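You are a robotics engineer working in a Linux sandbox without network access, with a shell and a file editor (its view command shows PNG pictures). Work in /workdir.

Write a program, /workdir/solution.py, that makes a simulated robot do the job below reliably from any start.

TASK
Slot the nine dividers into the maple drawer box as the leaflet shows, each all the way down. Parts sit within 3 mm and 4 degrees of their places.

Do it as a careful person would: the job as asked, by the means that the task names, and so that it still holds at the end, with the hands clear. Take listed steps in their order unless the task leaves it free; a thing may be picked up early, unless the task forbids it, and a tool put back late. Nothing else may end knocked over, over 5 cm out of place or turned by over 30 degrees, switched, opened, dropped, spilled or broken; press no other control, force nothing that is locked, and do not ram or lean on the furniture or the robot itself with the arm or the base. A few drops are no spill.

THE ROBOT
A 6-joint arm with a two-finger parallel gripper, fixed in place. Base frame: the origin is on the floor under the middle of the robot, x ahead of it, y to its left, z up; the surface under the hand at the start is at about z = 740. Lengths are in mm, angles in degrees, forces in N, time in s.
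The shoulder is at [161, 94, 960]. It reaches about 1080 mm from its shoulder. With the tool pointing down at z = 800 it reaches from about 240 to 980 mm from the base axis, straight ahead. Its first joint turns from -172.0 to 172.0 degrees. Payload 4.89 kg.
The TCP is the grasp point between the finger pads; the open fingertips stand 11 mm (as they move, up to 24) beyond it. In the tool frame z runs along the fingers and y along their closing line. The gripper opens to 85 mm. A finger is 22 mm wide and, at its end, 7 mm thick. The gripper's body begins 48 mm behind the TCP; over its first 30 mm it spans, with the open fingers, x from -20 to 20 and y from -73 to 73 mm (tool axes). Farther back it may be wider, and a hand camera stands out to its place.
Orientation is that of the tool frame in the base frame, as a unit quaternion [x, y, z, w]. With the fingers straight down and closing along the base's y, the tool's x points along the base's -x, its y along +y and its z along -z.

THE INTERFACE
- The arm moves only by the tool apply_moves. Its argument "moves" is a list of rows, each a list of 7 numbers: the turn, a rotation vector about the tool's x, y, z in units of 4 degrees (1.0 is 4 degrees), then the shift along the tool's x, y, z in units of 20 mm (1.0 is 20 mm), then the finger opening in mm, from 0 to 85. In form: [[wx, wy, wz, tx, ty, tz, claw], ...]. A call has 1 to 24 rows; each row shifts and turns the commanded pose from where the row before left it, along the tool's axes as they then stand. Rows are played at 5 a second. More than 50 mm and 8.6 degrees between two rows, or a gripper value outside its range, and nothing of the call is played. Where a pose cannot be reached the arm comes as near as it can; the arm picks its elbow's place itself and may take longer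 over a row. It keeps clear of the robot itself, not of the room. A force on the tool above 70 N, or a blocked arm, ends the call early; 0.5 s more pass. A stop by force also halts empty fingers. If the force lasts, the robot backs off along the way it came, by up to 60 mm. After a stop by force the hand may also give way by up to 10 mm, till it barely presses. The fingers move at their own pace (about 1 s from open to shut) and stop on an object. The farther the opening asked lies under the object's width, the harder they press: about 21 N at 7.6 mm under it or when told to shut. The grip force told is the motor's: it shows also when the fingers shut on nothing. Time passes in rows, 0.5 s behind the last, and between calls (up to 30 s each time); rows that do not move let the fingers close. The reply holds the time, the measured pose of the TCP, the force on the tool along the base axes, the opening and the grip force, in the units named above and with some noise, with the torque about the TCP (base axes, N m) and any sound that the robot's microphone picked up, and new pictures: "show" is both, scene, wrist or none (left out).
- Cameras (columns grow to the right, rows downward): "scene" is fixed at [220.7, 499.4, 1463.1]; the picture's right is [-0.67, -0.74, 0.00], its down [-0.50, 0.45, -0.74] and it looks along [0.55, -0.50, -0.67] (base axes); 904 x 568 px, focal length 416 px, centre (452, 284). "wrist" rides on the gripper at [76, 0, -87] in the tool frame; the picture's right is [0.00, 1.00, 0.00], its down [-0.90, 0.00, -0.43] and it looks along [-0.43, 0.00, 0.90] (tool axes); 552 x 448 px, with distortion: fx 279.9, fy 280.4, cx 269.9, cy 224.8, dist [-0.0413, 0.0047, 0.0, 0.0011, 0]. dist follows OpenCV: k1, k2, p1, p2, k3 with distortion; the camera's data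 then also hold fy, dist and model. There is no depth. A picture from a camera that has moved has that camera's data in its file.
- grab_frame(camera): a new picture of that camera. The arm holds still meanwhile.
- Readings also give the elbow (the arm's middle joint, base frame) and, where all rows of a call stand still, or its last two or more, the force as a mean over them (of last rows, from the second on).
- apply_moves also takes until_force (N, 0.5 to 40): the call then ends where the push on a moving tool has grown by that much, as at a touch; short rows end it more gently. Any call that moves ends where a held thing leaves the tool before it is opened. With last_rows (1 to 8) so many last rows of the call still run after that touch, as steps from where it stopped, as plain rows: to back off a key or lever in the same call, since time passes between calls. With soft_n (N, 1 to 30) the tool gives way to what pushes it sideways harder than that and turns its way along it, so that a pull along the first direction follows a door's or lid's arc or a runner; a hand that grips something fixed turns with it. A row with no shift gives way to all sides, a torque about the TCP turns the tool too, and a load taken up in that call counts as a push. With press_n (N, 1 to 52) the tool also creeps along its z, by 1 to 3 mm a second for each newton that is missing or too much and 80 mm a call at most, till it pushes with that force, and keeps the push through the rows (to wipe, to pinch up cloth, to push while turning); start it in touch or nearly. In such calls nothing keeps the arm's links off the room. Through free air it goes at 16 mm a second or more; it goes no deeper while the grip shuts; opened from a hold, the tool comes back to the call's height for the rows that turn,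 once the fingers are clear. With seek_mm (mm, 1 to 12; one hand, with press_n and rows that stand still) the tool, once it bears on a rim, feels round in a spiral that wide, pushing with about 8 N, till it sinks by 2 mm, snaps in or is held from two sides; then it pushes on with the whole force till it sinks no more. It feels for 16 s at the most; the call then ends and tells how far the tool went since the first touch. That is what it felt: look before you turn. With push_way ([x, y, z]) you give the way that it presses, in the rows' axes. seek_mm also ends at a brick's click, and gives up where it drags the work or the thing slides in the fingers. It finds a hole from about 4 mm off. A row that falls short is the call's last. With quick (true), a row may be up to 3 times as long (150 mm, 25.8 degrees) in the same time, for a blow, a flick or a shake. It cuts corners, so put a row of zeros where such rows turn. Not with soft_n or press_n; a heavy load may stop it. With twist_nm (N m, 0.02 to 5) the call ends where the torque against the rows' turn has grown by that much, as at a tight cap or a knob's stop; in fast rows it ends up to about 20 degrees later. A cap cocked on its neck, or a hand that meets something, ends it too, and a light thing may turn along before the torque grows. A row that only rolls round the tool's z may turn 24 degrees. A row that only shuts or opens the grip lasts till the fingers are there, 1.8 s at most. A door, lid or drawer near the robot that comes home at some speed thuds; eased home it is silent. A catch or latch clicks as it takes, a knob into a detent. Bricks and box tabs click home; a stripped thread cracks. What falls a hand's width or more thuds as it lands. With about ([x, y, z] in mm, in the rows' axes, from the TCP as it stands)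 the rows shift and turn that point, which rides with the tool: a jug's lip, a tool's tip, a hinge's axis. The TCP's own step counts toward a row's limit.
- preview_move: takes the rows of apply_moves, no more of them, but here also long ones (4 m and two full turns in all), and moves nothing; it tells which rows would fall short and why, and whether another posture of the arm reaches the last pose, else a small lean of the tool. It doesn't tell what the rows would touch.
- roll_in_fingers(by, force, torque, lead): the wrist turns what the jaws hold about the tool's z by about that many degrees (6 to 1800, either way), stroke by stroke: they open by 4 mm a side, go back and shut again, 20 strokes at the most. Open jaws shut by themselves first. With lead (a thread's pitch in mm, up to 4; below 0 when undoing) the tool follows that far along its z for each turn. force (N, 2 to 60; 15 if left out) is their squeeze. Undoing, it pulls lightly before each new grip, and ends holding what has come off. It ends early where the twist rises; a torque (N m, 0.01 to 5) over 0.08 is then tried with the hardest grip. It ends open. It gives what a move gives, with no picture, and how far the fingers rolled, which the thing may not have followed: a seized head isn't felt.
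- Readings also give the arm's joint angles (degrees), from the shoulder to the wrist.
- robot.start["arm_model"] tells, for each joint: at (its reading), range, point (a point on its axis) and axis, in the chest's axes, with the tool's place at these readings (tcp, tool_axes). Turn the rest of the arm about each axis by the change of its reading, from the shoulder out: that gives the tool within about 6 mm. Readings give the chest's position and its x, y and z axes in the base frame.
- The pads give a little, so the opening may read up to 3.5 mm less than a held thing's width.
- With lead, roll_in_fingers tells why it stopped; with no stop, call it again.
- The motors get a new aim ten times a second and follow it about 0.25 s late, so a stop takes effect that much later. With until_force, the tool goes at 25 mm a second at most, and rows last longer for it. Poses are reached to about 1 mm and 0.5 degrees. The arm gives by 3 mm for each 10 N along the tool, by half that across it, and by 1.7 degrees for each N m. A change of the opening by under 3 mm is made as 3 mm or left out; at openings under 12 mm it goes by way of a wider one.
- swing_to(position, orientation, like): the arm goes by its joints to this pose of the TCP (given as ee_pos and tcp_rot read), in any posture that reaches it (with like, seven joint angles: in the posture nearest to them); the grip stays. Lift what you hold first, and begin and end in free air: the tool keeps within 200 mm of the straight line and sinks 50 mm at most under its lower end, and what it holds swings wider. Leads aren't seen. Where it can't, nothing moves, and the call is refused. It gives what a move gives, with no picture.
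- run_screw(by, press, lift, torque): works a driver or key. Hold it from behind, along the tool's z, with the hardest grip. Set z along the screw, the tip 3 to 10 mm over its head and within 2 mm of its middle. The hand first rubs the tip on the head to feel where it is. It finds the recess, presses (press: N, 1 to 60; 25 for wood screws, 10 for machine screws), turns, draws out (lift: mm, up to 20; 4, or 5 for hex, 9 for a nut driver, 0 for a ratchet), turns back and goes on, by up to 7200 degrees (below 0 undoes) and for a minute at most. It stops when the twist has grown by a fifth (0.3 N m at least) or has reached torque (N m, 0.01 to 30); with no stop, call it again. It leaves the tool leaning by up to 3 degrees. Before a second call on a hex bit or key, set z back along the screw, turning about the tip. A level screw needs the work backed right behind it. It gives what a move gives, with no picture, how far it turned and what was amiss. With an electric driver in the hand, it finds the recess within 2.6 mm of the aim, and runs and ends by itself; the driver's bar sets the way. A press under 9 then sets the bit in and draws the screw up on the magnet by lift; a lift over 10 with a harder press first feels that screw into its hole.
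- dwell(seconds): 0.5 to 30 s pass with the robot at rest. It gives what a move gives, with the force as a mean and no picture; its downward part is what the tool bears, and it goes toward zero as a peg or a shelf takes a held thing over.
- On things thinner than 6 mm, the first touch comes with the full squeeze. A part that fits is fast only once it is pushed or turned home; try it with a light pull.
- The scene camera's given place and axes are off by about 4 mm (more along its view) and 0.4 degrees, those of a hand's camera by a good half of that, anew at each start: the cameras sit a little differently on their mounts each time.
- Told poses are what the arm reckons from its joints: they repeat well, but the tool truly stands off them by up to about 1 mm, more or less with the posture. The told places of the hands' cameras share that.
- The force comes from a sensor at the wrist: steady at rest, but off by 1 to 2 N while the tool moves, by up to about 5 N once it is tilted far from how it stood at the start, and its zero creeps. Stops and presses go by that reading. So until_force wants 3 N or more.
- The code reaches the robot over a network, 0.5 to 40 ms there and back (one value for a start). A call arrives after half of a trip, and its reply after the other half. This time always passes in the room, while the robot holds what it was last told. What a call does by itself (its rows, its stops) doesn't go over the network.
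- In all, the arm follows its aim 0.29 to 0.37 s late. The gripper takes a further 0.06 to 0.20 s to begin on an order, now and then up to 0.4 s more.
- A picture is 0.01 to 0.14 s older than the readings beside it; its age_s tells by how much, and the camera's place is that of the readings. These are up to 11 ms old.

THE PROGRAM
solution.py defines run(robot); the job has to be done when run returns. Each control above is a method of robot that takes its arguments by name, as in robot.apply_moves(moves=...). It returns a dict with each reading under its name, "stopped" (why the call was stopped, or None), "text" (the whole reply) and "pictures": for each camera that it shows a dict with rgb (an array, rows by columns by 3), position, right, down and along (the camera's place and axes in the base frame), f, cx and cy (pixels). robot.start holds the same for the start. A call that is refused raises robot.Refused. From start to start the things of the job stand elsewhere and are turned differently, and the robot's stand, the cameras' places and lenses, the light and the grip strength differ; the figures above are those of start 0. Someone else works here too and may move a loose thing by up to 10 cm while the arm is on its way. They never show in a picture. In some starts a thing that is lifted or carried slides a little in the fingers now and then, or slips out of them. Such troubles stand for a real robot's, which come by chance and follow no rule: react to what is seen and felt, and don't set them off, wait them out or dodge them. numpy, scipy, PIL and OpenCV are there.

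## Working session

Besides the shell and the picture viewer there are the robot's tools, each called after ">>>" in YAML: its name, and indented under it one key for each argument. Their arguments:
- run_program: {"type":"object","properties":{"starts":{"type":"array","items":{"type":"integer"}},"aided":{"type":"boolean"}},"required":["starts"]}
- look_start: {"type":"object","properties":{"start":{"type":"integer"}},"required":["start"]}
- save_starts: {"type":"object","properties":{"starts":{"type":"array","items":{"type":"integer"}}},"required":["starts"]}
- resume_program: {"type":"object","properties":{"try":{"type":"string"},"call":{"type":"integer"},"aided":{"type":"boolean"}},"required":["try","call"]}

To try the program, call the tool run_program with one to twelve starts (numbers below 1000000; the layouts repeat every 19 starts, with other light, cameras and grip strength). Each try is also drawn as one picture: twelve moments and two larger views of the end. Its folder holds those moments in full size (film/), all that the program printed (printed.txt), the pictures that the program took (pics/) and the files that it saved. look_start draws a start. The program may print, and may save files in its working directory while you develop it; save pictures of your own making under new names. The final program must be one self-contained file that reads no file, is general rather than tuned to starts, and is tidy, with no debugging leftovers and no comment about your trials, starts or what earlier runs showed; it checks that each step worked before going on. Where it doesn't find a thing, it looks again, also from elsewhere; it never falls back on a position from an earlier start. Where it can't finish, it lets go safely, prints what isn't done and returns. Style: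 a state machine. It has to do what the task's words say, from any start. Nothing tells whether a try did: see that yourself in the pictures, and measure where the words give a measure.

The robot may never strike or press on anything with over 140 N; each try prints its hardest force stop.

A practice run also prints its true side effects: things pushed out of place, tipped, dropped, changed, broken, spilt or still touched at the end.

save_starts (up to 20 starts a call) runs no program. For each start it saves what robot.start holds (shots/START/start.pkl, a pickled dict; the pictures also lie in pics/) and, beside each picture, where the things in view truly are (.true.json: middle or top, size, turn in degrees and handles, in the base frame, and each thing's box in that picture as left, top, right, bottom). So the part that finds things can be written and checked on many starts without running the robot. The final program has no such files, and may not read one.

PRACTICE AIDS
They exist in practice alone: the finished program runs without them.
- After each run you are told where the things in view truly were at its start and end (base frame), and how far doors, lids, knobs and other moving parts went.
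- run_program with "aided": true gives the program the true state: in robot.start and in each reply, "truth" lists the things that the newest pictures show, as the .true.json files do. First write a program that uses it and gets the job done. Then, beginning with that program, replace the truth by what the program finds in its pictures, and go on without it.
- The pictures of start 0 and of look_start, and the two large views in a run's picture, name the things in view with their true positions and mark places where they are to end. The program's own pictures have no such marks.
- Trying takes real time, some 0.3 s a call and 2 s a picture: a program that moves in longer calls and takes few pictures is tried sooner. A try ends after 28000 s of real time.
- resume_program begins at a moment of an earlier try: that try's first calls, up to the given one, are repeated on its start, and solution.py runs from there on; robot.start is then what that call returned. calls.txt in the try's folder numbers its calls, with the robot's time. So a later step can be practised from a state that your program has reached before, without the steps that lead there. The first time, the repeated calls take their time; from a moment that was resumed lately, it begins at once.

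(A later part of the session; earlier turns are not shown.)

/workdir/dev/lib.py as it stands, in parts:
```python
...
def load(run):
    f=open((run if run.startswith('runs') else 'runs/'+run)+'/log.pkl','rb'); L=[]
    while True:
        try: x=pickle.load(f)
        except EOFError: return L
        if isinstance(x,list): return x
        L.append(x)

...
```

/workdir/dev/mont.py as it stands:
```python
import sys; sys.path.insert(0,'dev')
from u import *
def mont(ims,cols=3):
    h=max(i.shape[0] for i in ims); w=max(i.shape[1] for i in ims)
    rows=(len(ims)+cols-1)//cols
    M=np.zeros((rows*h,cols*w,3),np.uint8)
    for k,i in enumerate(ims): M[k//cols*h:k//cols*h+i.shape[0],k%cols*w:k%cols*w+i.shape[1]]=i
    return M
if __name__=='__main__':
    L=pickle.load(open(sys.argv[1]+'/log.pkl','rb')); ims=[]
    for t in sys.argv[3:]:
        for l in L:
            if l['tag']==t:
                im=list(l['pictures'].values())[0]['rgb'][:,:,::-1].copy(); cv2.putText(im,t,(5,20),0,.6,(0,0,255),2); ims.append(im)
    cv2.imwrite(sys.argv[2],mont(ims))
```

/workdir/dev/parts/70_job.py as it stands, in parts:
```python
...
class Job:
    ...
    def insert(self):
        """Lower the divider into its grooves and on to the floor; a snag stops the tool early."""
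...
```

>>> run_program:
  starts: [801,802,803,804,805,806,807,808,809,810,811,812]

```text
start 801: the program ran to its end; ended at 742 s after 264 calls; force stops 0; side effects: none; picture: runs/023_start801/film.png
truly, at the start (base frame, mm): long divider middle [512.0, 160.0, 773.0], turned -90.0 degrees; long divider middle [476.0, 160.0, 773.0], turned 90.0 degrees; full cross divider middle [650.0, 450.0, 773.0], turned 0.0 degrees; medium cross divider middle [650.0, 500.0, 773.0], turned 0.0 degrees; medium cross divider middle [650.0, 550.0, 773.0], turned 0.0 degrees; short cross divider middle [580.0, -195.0, 773.0], turned 0.0 degrees; short cross divider middle [580.0, -250.0, 773.0], turned 0.0 degrees; short cross divider middle [730.0, -195.0, 773.0], turned 0.0 degrees; short cross divider middle [730.0, -250.0, 773.0], turned 0.0 degrees
truly, at the end (base frame, mm): long divider middle [644.0, 160.0, 780.0], turned -90.0 degrees; long divider middle [727.0, 160.0, 780.0], turned -90.0 degrees; full cross divider middle [686.0, 305.0, 780.0], turned 0.0 degrees; medium cross divider middle [720.0, 14.0, 780.0], turned 180.0 degrees; medium cross divider middle [650.0, 220.0, 780.0], turned 0.0 degrees; short cross divider middle [762.0, 171.0, 780.0], turned 180.0 degrees; short cross divider middle [610.0, 47.0, 780.0], turned 0.0 degrees; short cross divider middle [609.0, 130.0, 780.0], turned 0.0 degrees; short cross divider middle [761.0, 90.0, 780.0], turned 180.0 degrees; maple drawer box middle [685.0, 132.0, 789.0], turned -90.0 degrees; leaflet middle [1074.0, 190.0, 873.0], turned -81.0 degrees
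All nine dividers are seated.

start 802: the program ran to its end; ended at 395 s after 152 calls; force stops 0; side effects: none; picture: runs/023_start802/film.png
truly, at the start (base frame, mm): long divider middle [662.0, 60.0, 773.0], turned -90.0 degrees; long divider middle [626.0, 60.0, 773.0], turned 90.0 degrees; full cross divider middle [800.0, 350.0, 773.0], turned 0.0 degrees; medium cross divider middle [800.0, 400.0, 773.0], turned 0.0 degrees; medium cross divider middle [800.0, 450.0, 773.0], turned 0.0 degrees; short cross divider middle [730.0, -295.0, 773.0], turned 0.0 degrees; short cross divider middle [730.0, -350.0, 773.0], turned 0.0 degrees; short cross divider middle [880.0, -295.0, 773.0], turned 0.0 degrees; short cross divider middle [880.0, -350.0, 773.0], turned 0.0 degrees
truly, at the end (base frame, mm): long divider middle [793.0, 60.0, 780.0], turned -90.0 degrees; long divider middle [877.0, 60.0, 780.0], turned -90.0 degrees; full cross divider middle [835.0, 205.0, 780.0], turned 0.0 degrees; medium cross divider middle [870.0, -85.0, 780.0], turned 180.0 degrees; medium cross divider middle [801.0, 121.0, 780.0], turned 0.0 degrees; short cross divider middle [912.0, -10.0, 780.0], turned 180.0 degrees; short cross divider middle [912.0, 72.0, 780.0], turned -180.0 degrees; short cross divider middle [759.0, -52.0, 780.0], turned 0.0 degrees; short cross divider middle [759.0, 30.0, 780.0], turned 0.0 degrees; maple drawer box middle [835.0, 32.0, 789.0], turned -90.0 degrees; leaflet middle [1158.0, 44.0, 873.0], turned -72.0 degrees
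All nine dividers are seated.

start 803: the program ran to its end; ended at 370 s after 145 calls; force stops 0; side effects: none; picture: runs/023_start803/film.png
truly, at the start (base frame, mm): long divider middle [612.0, 110.0, 773.0], turned -90.0 degrees; long divider middle [576.0, 110.0, 773.0], turned 90.0 degrees; full cross divider middle [750.0, 400.0, 773.0], turned 0.0 degrees; medium cross divider middle [750.0, 450.0, 773.0], turned 0.0 degrees; medium cross divider middle [750.0, 500.0, 773.0], turned 0.0 degrees; short cross divider middle [680.0, -245.0, 773.0], turned 0.0 degrees; short cross divider middle [680.0, -300.0, 773.0], turned 0.0 degrees; short cross divider middle [830.0, -245.0, 773.0], turned 0.0 degrees; short cross divider middle [830.0, -300.0, 773.0], turned 0.0 degrees; maple drawer box middle [785.0, 82.0, 789.0], turned -90.0 degrees
truly, at the end (base frame, mm): long divider middle [743.0, 110.0, 780.0], turned -90.0 degrees; long divider middle [827.0, 110.0, 780.0], turned -90.0 degrees; full cross divider middle [786.0, 255.0, 780.0], turned 0.0 degrees; medium cross divider middle [820.0, -35.0, 780.0], turned 180.0 degrees; medium cross divider middle [751.0, 170.0, 780.0], turned 0.0 degrees; short cross divider middle [862.0, 40.0, 780.0], turned -180.0 degrees; short cross divider middle [862.0, 122.0, 780.0], turned -180.0 degrees; short cross divider middle [709.0, -2.0, 780.0], turned 0.0 degrees; short cross divider middle [709.0, 80.0, 780.0], turned 0.0 degrees; maple drawer box middle [785.0, 82.0, 789.0], turned -90.0 degrees; leaflet middle [1089.0, 176.0, 873.0], turned -91.0 degrees
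All nine dividers are seated.

start 804: the program ran to its end; ended at 371 s after 145 calls; force stops 0; side effects: none; picture: runs/023_start804/film.png
truly, at the start (base frame, mm): long divider middle [612.0, 110.0, 773.0], turned -90.0 degrees; long divider middle [576.0, 110.0, 773.0], turned 90.0 degrees; full cross divider middle [750.0, 400.0, 773.0], turned 0.0 degrees; medium cross divider middle [750.0, 450.0, 773.0], turned 0.0 degrees; medium cross divider middle [750.0, 500.0, 773.0], turned 0.0 degrees; short cross divider middle [680.0, -245.0, 773.0], turned 0.0 degrees; short cross divider middle [680.0, -300.0, 773.0], turned 0.0 degrees; short cross divider middle [830.0, -245.0, 773.0], turned 0.0 degrees; short cross divider middle [830.0, -300.0, 773.0], turned 0.0 degrees
truly, at the end (base frame, mm): long divider middle [744.0, 110.0, 780.0], turned -90.0 degrees; long divider middle [827.0, 109.0, 780.0], turned -90.0 degrees; full cross divider middle [785.0, 255.0, 780.0], turned 0.0 degrees; medium cross divider middle [820.0, -35.0, 780.0], turned 180.0 degrees; medium cross divider middle [750.0, 170.0, 780.0], turned 0.0 degrees; short cross divider middle [862.0, 39.0, 780.0], turned -180.0 degrees; short cross divider middle [862.0, 121.0, 780.0], turned -180.0 degrees; short cross divider middle [710.0, -3.0, 780.0], turned 0.0 degrees; short cross divider middle [709.0, 79.0, 780.0], turned 0.0 degrees; maple drawer box middle [785.0, 82.0, 789.0], turned -90.0 degrees; leaflet middle [1108.0, 81.0, 873.0], turned -86.0 degrees
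All nine dividers are seated.

start 805: the program ran to its end; ended at 452 s after 169 calls; force stops 0; side effects: none; picture: runs/023_start805/film.png
truly, at the start (base frame, mm): long divider middle [612.0, 110.0, 773.0], turned -90.0 degrees; long divider middle [576.0, 110.0, 773.0], turned 90.0 degrees; full cross divider middle [750.0, 400.0, 773.0], turned 0.0 degrees; medium cross divider middle [750.0, 450.0, 773.0], turned 0.0 degrees; medium cross divider middle [750.0, 500.0, 773.0], turned 0.0 degrees; short cross divider middle [680.0, -245.0, 773.0], turned 0.0 degrees; short cross divider middle [680.0, -300.0, 773.0], turned 0.0 degrees; short cross divider middle [830.0, -245.0, 773.0], turned 0.0 degrees; short cross divider middle [830.0, -300.0, 773.0], turned 0.0 degrees
truly, at the end (base frame, mm): long divider middle [743.0, 110.0, 780.0], turned -90.0 degrees; long divider middle [826.0, 110.0, 780.0], turned -90.0 degrees; full cross divider middle [785.0, 255.0, 780.0], turned 0.0 degrees; medium cross divider middle [819.0, -35.0, 780.0], turned -180.0 degrees; medium cross divider middle [750.0, 170.0, 780.0], turned 0.0 degrees; short cross divider middle [860.0, 40.0, 780.0], turned 180.0 degrees; short cross divider middle [861.0, 122.0, 780.0], turned 180.0 degrees; short cross divider middle [709.0, -3.0, 780.0], turned 0.0 degrees; short cross divider middle [709.0, 79.0, 780.0], turned 0.0 degrees; maple drawer box middle [785.0, 82.0, 789.0], turned -90.0 degrees; leaflet middle [1086.0, 193.0, 873.0], turned -95.0 degrees
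All nine dividers are seated.

start 806: the program ran to its end; ended at 449 s after 167 calls; force stops 0; side effects: none; picture: runs/023_start806/film.png
truly, at the start (base frame, mm): long divider middle [712.0, 110.0, 773.0], turned -90.0 degrees; long divider middle [676.0, 110.0, 773.0], turned 90.0 degrees; full cross divider middle [850.0, 400.0, 773.0], turned 0.0 degrees; medium cross divider middle [850.0, 450.0, 773.0], turned 0.0 degrees; medium cross divider middle [850.0, 500.0, 773.0], turned 0.0 degrees; short cross divider middle [780.0, -245.0, 773.0], turned 0.0 degrees; short cross divider middle [780.0, -300.0, 773.0], turned 0.0 degrees; short cross divider middle [930.0, -245.0, 773.0], turned 0.0 degrees; short cross divider middle [930.0, -300.0, 773.0], turned 0.0 degrees; maple drawer box middle [885.0, 82.0, 789.0], turned -90.0 degrees
truly, at the end (base frame, mm): long divider middle [844.0, 109.0, 780.0], turned -90.0 degrees; long divider middle [927.0, 109.0, 780.0], turned -90.0 degrees; full cross divider middle [885.0, 255.0, 780.0], turned 0.0 degrees; medium cross divider middle [920.0, -36.0, 780.0], turned 180.0 degrees; medium cross divider middle [851.0, 170.0, 780.0], turned 0.0 degrees; short cross divider middle [962.0, 40.0, 780.0], turned 180.0 degrees; short cross divider middle [962.0, 121.0, 780.0], turned -180.0 degrees; short cross divider middle [809.0, -2.0, 780.0], turned 0.0 degrees; short cross divider middle [808.0, 79.0, 780.0], turned 0.0 degrees; maple drawer box middle [885.0, 82.0, 789.0], turned -90.0 degrees; leaflet middle [1179.0, 29.0, 873.0], turned -82.0 degrees
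All nine dividers are seated.

start 807: the program ran to its end; ended at 387 s after 150 calls; force stops 0; side effects: none; picture: runs/023_start807/film.png
truly, at the start (base frame, mm): long divider middle [612.0, 160.0, 773.0], turned -90.0 degrees; long divider middle [552.0, 142.0, 768.0], turned 90.0 degrees; full cross divider middle [750.0, 450.0, 773.0], turned 0.0 degrees; medium cross divider middle [750.0, 500.0, 773.0], turned 0.0 degrees; medium cross divider middle [750.0, 550.0, 773.0], turned 0.0 degrees; short cross divider middle [680.0, -195.0, 773.0], turned 0.0 degrees; short cross divider middle [680.0, -250.0, 773.0], turned 0.0 degrees; short cross divider middle [830.0, -195.0, 773.0], turned 0.0 degrees; short cross divider middle [830.0, -250.0, 773.0], turned 0.0 degrees
truly, at the end (base frame, mm): long divider middle [744.0, 160.0, 780.0], turned -90.0 degrees; long divider middle [828.0, 160.0, 780.0], turned -90.0 degrees; full cross divider middle [786.0, 305.0, 780.0], turned 0.0 degrees; medium cross divider middle [820.0, 15.0, 780.0], turned 180.0 degrees; medium cross divider middle [751.0, 220.0, 780.0], turned 0.0 degrees; short cross divider middle [862.0, 89.0, 780.0], turned 180.0 degrees; short cross divider middle [862.0, 172.0, 780.0], turned 180.0 degrees; short cross divider middle [709.0, 47.0, 780.0], turned 0.0 degrees; short cross divider middle [709.0, 130.0, 780.0], turned 0.0 degrees; maple drawer box middle [785.0, 132.0, 789.0], turned -90.0 degrees; leaflet middle [1107.0, 41.0, 873.0], turned -103.0 degrees
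All nine dividers are seated.

start 808: the program ran to its end; ended at 390 s after 153 calls; force stops 0; side effects: none; picture: runs/023_start808/film.png
truly, at the start (base frame, mm): long divider middle [512.0, 110.0, 773.0], turned -90.0 degrees; long divider middle [476.0, 110.0, 773.0], turned 90.0 degrees; full cross divider middle [650.0, 400.0, 773.0], turned 0.0 degrees; medium cross divider middle [650.0, 450.0, 773.0], turned 0.0 degrees; medium cross divider middle [650.0, 500.0, 773.0], turned 0.0 degrees; short cross divider middle [580.0, -245.0, 773.0], turned 0.0 degrees; short cross divider middle [580.0, -300.0, 773.0], turned 0.0 degrees; short cross divider middle [730.0, -245.0, 773.0], turned 0.0 degrees; short cross divider middle [730.0, -300.0, 773.0], turned 0.0 degrees; maple drawer box middle [685.0, 82.0, 789.0], turned -90.0 degrees
truly, at the end (base frame, mm): long divider middle [644.0, 110.0, 780.0], turned -90.0 degrees; long divider middle [728.0, 110.0, 780.0], turned -90.0 degrees; full cross divider middle [685.0, 255.0, 780.0], turned 0.0 degrees; medium cross divider middle [720.0, -36.0, 780.0], turned 180.0 degrees; medium cross divider middle [651.0, 170.0, 780.0], turned 0.0 degrees; short cross divider middle [762.0, 40.0, 780.0], turned 180.0 degrees; short cross divider middle [762.0, 122.0, 780.0], turned -180.0 degrees; short cross divider middle [609.0, -3.0, 780.0], turned 0.0 degrees; short cross divider middle [609.0, 80.0, 780.0], turned 0.0 degrees; maple drawer box middle [685.0, 82.0, 789.0], turned -90.0 degrees; leaflet middle [973.0, 178.0, 873.0], turned -85.0 degrees
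All nine dividers are seated.

start 809: the program ran to its end; ended at 374 s after 145 calls; force stops 0; side effects: none; picture: runs/023_start809/film.png
truly, at the start (base frame, mm): long divider middle [512.0, 110.0, 773.0], turned -90.0 degrees; long divider middle [476.0, 110.0, 773.0], turned 90.0 degrees; full cross divider middle [650.0, 400.0, 773.0], turned 0.0 degrees; medium cross divider middle [650.0, 450.0, 773.0], turned 0.0 degrees; medium cross divider middle [650.0, 500.0, 773.0], turned 0.0 degrees; short cross divider middle [580.0, -245.0, 773.0], turned 0.0 degrees; short cross divider middle [580.0, -300.0, 773.0], turned 0.0 degrees; short cross divider middle [730.0, -245.0, 773.0], turned 0.0 degrees; short cross divider middle [730.0, -300.0, 773.0], turned 0.0 degrees
truly, at the end (base frame, mm): long divider middle [643.0, 110.0, 780.0], turned -90.0 degrees; long divider middle [727.0, 110.0, 780.0], turned -90.0 degrees; full cross divider middle [686.0, 256.0, 780.0], turned 0.0 degrees; medium cross divider middle [720.0, -35.0, 780.0], turned -180.0 degrees; medium cross divider middle [650.0, 171.0, 780.0], turned 0.0 degrees; short cross divider middle [762.0, 40.0, 780.0], turned 180.0 degrees; short cross divider middle [762.0, 122.0, 780.0], turned 180.0 degrees; short cross divider middle [609.0, -2.0, 780.0], turned 0.0 degrees; short cross divider middle [608.0, 80.0, 780.0], turned 0.0 degrees; maple drawer box middle [685.0, 82.0, 789.0], turned -90.0 degrees; leaflet middle [1045.0, 190.0, 873.0], turned -93.0 degrees
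All nine dividers are seated.

start 810: the program ran to its end; ended at 371 s after 149 calls; force stops 0; side effects: none; picture: runs/023_start810/film.png
truly, at the start (base frame, mm): long divider middle [562.0, 160.0, 773.0], turned -90.0 degrees; long divider middle [526.0, 160.0, 773.0], turned 90.0 degrees; full cross divider middle [700.0, 450.0, 773.0], turned 0.0 degrees; medium cross divider middle [700.0, 500.0, 773.0], turned 0.0 degrees; medium cross divider middle [700.0, 550.0, 773.0], turned 0.0 degrees; short cross divider middle [630.0, -195.0, 773.0], turned 0.0 degrees; short cross divider middle [630.0, -250.0, 773.0], turned 0.0 degrees; short cross divider middle [780.0, -195.0, 773.0], turned 0.0 degrees; short cross divider middle [780.0, -250.0, 773.0], turned 0.0 degrees
truly, at the end (base frame, mm): long divider middle [693.0, 160.0, 780.0], turned -90.0 degrees; long divider middle [777.0, 160.0, 780.0], turned -90.0 degrees; full cross divider middle [735.0, 305.0, 780.0], turned 0.0 degrees; medium cross divider middle [769.0, 15.0, 780.0], turned 180.0 degrees; medium cross divider middle [701.0, 220.0, 780.0], turned 0.0 degrees; short cross divider middle [812.0, 90.0, 780.0], turned -180.0 degrees; short cross divider middle [811.0, 172.0, 780.0], turned -180.0 degrees; short cross divider middle [659.0, 47.0, 780.0], turned 0.0 degrees; short cross divider middle [659.0, 129.0, 780.0], turned 0.0 degrees; maple drawer box middle [735.0, 132.0, 789.0], turned -90.0 degrees
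All nine dividers are seated.

start 811: the program ran to its end; ended at 454 s after 173 calls; force stops 0; side effects: none; picture: runs/023_start811/film.png
truly, at the start (base frame, mm): long divider middle [512.0, 110.0, 773.0], turned -90.0 degrees; long divider middle [476.0, 110.0, 773.0], turned 90.0 degrees; full cross divider middle [650.0, 400.0, 773.0], turned 0.0 degrees; medium cross divider middle [650.0, 450.0, 773.0], turned 0.0 degrees; medium cross divider middle [650.0, 500.0, 773.0], turned 0.0 degrees; short cross divider middle [580.0, -245.0, 773.0], turned 0.0 degrees; short cross divider middle [580.0, -300.0, 773.0], turned 0.0 degrees; short cross divider middle [730.0, -245.0, 773.0], turned 0.0 degrees; short cross divider middle [730.0, -300.0, 773.0], turned 0.0 degrees
truly, at the end (base frame, mm): long divider middle [644.0, 110.0, 780.0], turned -90.0 degrees; long divider middle [727.0, 110.0, 780.0], turned -90.0 degrees; full cross divider middle [685.0, 255.0, 780.0], turned 0.0 degrees; medium cross divider middle [720.0, -35.0, 780.0], turned 180.0 degrees; medium cross divider middle [651.0, 170.0, 780.0], turned 0.0 degrees; short cross divider middle [762.0, 39.0, 780.0], turned -180.0 degrees; short cross divider middle [762.0, 121.0, 780.0], turned -180.0 degrees; short cross divider middle [609.0, -2.0, 780.0], turned 0.0 degrees; short cross divider middle [609.0, 80.0, 780.0], turned 0.0 degrees; maple drawer box middle [685.0, 82.0, 789.0], turned -90.0 degrees; leaflet middle [1043.0, 78.0, 873.0], turned -93.0 degrees
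All nine dividers are seated.

start 812: the program ran to its end; ended at 370 s after 145 calls; force stops 0; side effects: none; picture: runs/023_start812/film.png
truly, at the start (base frame, mm): long divider middle [562.0, 60.0, 773.0], turned -90.0 degrees; long divider middle [526.0, 60.0, 773.0], turned 90.0 degrees; full cross divider middle [700.0, 350.0, 773.0], turned 0.0 degrees; medium cross divider middle [700.0, 400.0, 773.0], turned 0.0 degrees; medium cross divider middle [700.0, 450.0, 773.0], turned 0.0 degrees; short cross divider middle [630.0, -295.0, 773.0], turned 0.0 degrees; short cross divider middle [630.0, -350.0, 773.0], turned 0.0 degrees; short cross divider middle [780.0, -295.0, 773.0], turned 0.0 degrees; short cross divider middle [780.0, -350.0, 773.0], turned 0.0 degrees; maple drawer box middle [735.0, 32.0, 789.0], turned -90.0 degrees
truly, at the end (base frame, mm): long divider middle [693.0, 60.0, 780.0], turned -90.0 degrees; long divider middle [777.0, 60.0, 780.0], turned -90.0 degrees; full cross divider middle [735.0, 205.0, 780.0], turned 0.0 degrees; medium cross divider middle [769.0, -86.0, 780.0], turned -180.0 degrees; medium cross divider middle [701.0, 120.0, 780.0], turned 0.0 degrees; short cross divider middle [812.0, -11.0, 780.0], turned -180.0 degrees; short cross divider middle [811.0, 72.0, 780.0], turned 180.0 degrees; short cross divider middle [659.0, -52.0, 780.0], turned 0.0 degrees; short cross divider middle [658.0, 30.0, 780.0], turned 0.0 degrees; maple drawer box middle [735.0, 32.0, 789.0], turned -90.0 degrees; leaflet middle [1058.0, 167.0, 873.0], turned -98.0 degrees
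All nine dividers are seated.
```

View /workdir/runs/023_start801/film.png

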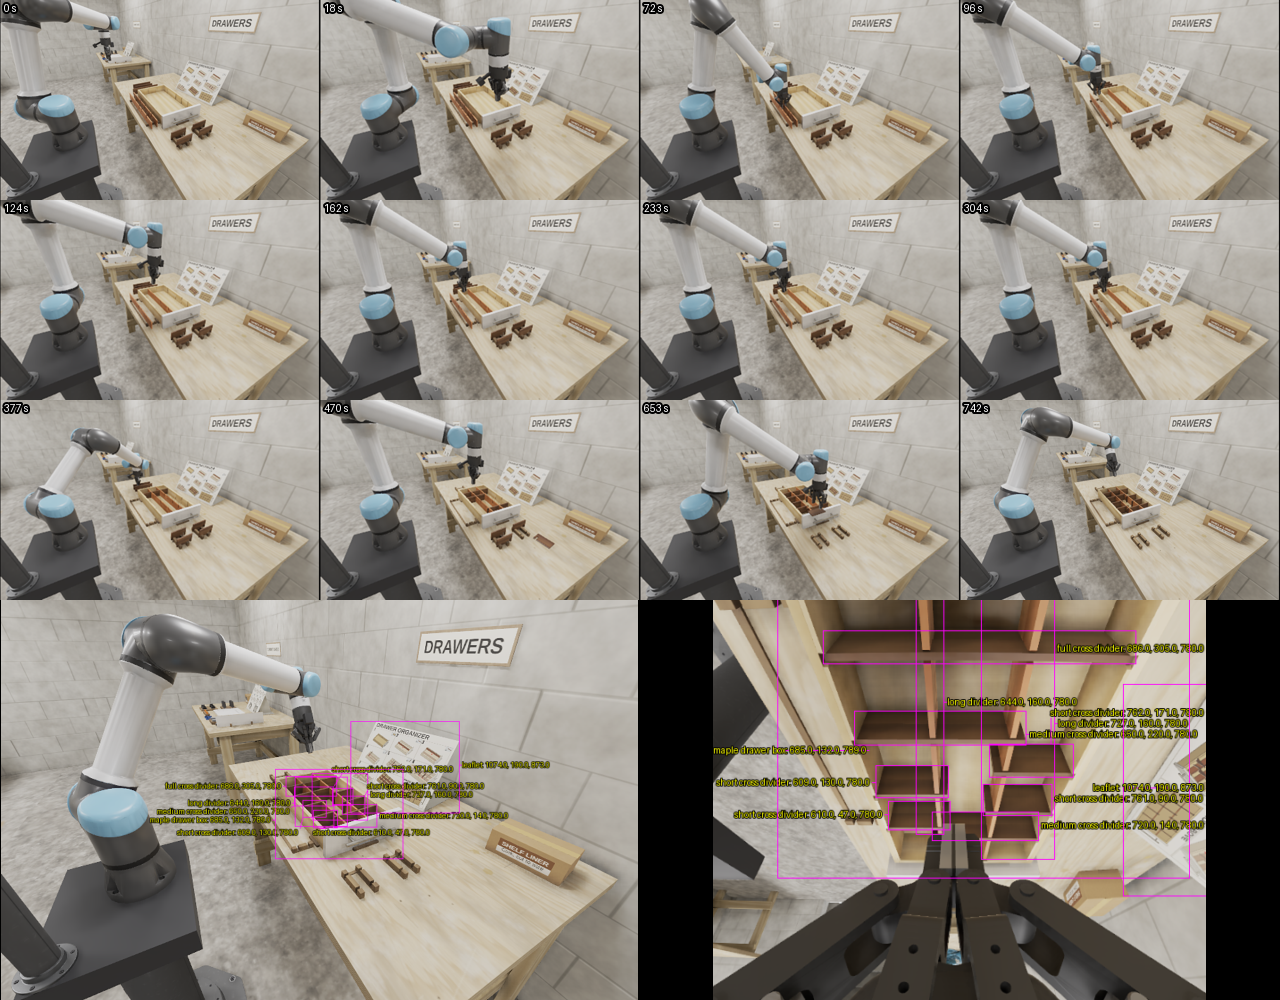

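```bash
cd /workdir && ls runs/023_start801 runs/023_start801/film | head -40; head -5 runs/023_start801/calls.txt | cut -c1-250; for s in 801 802 803 804 805 806 807 808 809 810 811 812; do echo "== $s"; grep -i "held thing\|heard\|thud\|blocked" runs/023_start$s/calls.txt | cut -c1-220; done
```

```text
runs/023_start801:
calls.txt
film
film.png
pics
printed.txt
solution.py

runs/023_start801/film:
00_0s.png
01_18s.png
02_72s.png
03_96s.png
04_124s.png
05_162s.png
06_233s.png
07_304s.png
08_377s.png
09_470s.png
10_653s.png
11_742s.png
1 0.0 s grab_frame
2 6.0 s apply_moves
3 11.1 s apply_moves
4 13.2 s apply_moves
5 15.7 s apply_moves
== 801
== 802
== 803
== 804
== 805
== 806
== 807
== 808
== 809
== 810
== 811
== 812
```

```bash
cd /workdir && cut -d' ' -f4- runs/023_start801/calls.txt | sed 's/[0-9.]\+/N/g' | sort | uniq -c; sed -n 36,125p runs/023_start801/calls.txt | tr '\n' ';' | sed 's/apply_moves//g' | cut -c1-2500; echo; ls runs/023_start801/pics | head -8; ls runs/023_start801/pics | wc -l; cat runs/023_start801/pics/$(ls runs/023_start801/pics | grep json | sed -n 20p) | head -50
```

```text
    263 apply_moves
      1 grab_frame
36 104.6 s ;37 109.1 s ;38 113.9 s ;39 116.0 s ;40 118.5 s ;41 121.0 s ;42 123.7 s ;43 126.0 s ;44 128.3 s ;45 131.0 s ;46 132.9 s ;47 135.1 s ;48 137.2 s ;49 141.8 s ;50 147.4 s ;51 150.4 s ;52 162.1 s ;53 165.2 s ;54 166.9 s ;55 169.7 s ;56 171.6 s ;57 173.0 s ;58 174.2 s ;59 178.7 s ;60 183.5 s ;61 185.6 s ;62 188.1 s ;63 190.6 s ;64 193.3 s ;65 195.7 s ;66 198.0 s ;67 200.7 s ;68 202.6 s ;69 204.7 s ;70 206.8 s ;71 211.5 s ;72 217.0 s ;73 220.1 s ;74 233.1 s ;75 236.2 s ;76 237.9 s ;77 240.7 s ;78 242.6 s ;79 243.9 s ;80 245.2 s ;81 249.7 s ;82 254.6 s ;83 256.7 s ;84 259.2 s ;85 261.8 s ;86 264.4 s ;87 266.7 s ;88 269.1 s ;89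 271.7 s ;90 273.7 s ;91 275.8 s ;92 277.9 s ;93 282.6 s ;94 288.1 s ;95 291.2 s ;96 304.2 s ;97 307.3 s ;98 309.1 s ;99 311.8 s ;100 313.7 s ;101 315.6 s ;102 321.5 s ;103 324.6 s ;104 327.0 s ;105 328.8 s ;106 330.5 s ;107 333.7 s ;108 335.6 s ;109 337.3 s ;110 338.8 s ;111 344.0 s ;112 345.6 s ;113 348.3 s ;114 350.2 s ;115 351.9 s ;116 354.4 s ;117 356.3 s ;118 357.9 s ;119 359.6 s ;120 362.9 s ;121 364.8 s ;122 366.5 s ;123 368.0 s ;124 371.3 s ;125 372.8 s ;

000_scene.json
000_scene.png
000_wrist.json
000_wrist.png
001_scene.json
001_scene.png
002_wrist.json
002_wrist.png
276
{"position": [643.4, 232.1, 991.9], "right": [1.0, -0.0006, 0.0004], "down": [-0.0007, -0.9022, 0.4313], "along": [0.0001, -0.4313, -0.9022], "f": 279.9, "cx": 269.9, "cy": 224.8, "fy": 280.4, "dist": [-0.0413, 0.0047, 0.0, 0.0011, 0], "model": "radial", "age_s": 0.048}
```

```bash
cd /workdir && ls runs/023_start801/pics | grep wrist.png | sed -n 18,75p | tr '\n' ' '; python3 - <<'EOF'
import json,glob,numpy as np
fs=sorted(glob.glob('runs/023_start801/pics/*wrist.json'))
for f in fs[20:66]:
    d=json.load(open(f)); print(f[-14:-11],np.round(d['position']),end='; ')
EOF
```

```text
032_wrist.png 034_wrist.png 042_wrist.png 043_wrist.png 049_wrist.png 051_wrist.png 053_wrist.png 054_wrist.png 056_wrist.png 057_wrist.png 058_wrist.png 060_wrist.png 061_wrist.png 062_wrist.png 064_wrist.png 065_wrist.png 066_wrist.png 067_wrist.png 070_wrist.png 074_wrist.png 079_wrist.png 081_wrist.png 082_wrist.png 084_wrist.png 085_wrist.png 086_wrist.png 087_wrist.png 089_wrist.png 090_wrist.png 091_wrist.png 092_wrist.png 093_wrist.png 095_wrist.png 096_wrist.png 099_wrist.png 102_wrist.png 106_wrist.png 108_wrist.png 110_wrist.png 111_wrist.png 112_wrist.png 113_wrist.png 114_wrist.png 116_wrist.png 117_wrist.png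 118_wrist.png 119_wrist.png 120_wrist.png 121_wrist.png 122_wrist.png 125_wrist.png 128_wrist.png 132_wrist.png 135_wrist.png 136_wrist.png 142_wrist.png 144_wrist.png 148_wrist.png 043 [476. 240. 990.]; 049 [475. 241. 991.]; 051 [ 606.  161. 1106.]; 053 [ 627.  -70. 1106.]; 054 [ 646. -240. 1106.]; 056 [ 597. -398. 1067.]; 057 [ 457. -220. 1107.]; 058 [ 467.   31. 1106.]; 060 [ 338.  160. 1067.]; 061 [ 467.  290. 1106.]; 062 [ 457.  541. 1106.]; 064 [ 529.  613. 1067.]; 065 [ 647.  530. 1106.]; 066 [ 626.  361. 1107.]; 067 [ 666.  308. 1067.]; 070 [ 665.   12. 1067.]; 074 [477. 241. 991.]; 079 [475. 241. 992.]; 081 [ 607.  161. 1106.]; 082 [ 627.  -70. 1106.]; 084 [ 648. -240. 1106.]; 085 [ 598. -398. 1067.]; 086 [ 458. -220. 1106.]; 087 [ 467.   31. 1106.]; 089 [ 338.  159. 1068.]; 090 [ 466.  290. 1106.]; 091 [ 457.  540. 1106.]; 092 [ 530.  612. 1067.]; 093 [ 647.  529. 1106.]; 095 [ 627.  360. 1106.]; 096 [ 666.  307. 1066.]; 099 [ 665.   12. 1066.]; 102 [476. 242. 991.]; 106 [475. 242. 991.]; 108 [ 606.  160. 1106.]; 110 [ 626.  -70. 1106.]; 111 [ 647. -239. 1107.]; 112 [ 596. -398. 1068.]; 113 [ 456. -220. 1106.]; 114 [ 467.   31. 1106.]; 116 [ 337.  160. 1067.]; 117 [ 466.  290. 1105.]; 118 [ 456.  541. 1106.]; 119 [ 529.  613. 1066.]; 120 [ 646.  530. 1106.]; 121 [ 626.  361. 1106.]; 
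```

```bash
cd /workdir && python3 - <<'EOF'
import cv2,numpy as np,sys
sys.path.insert(0,'dev')
from mont import mont
ims=[]
for n in (42,43,49,74,79,102,106):
    im=cv2.imread(f'runs/023_start801/pics/{n:03d}_wrist.png'); cv2.putText(im,str(n),(5,20),0,.7,(0,0,255),2); ims.append(im)
cv2.imwrite('v/t.png',mont(ims[:6],3))
EOF
sed -n 26,36p runs/023_start801/calls.txt
```

```text
26 84.5 s apply_moves
27 87.7 s apply_moves
28 89.6 s apply_moves
29 91.3 s apply_moves
30 92.8 s apply_moves
31 95.6 s apply_moves
32 97.3 s apply_moves
33 100.1 s apply_moves
34 102.0 s apply_moves
35 103.3 s apply_moves
36 104.6 s apply_moves
```

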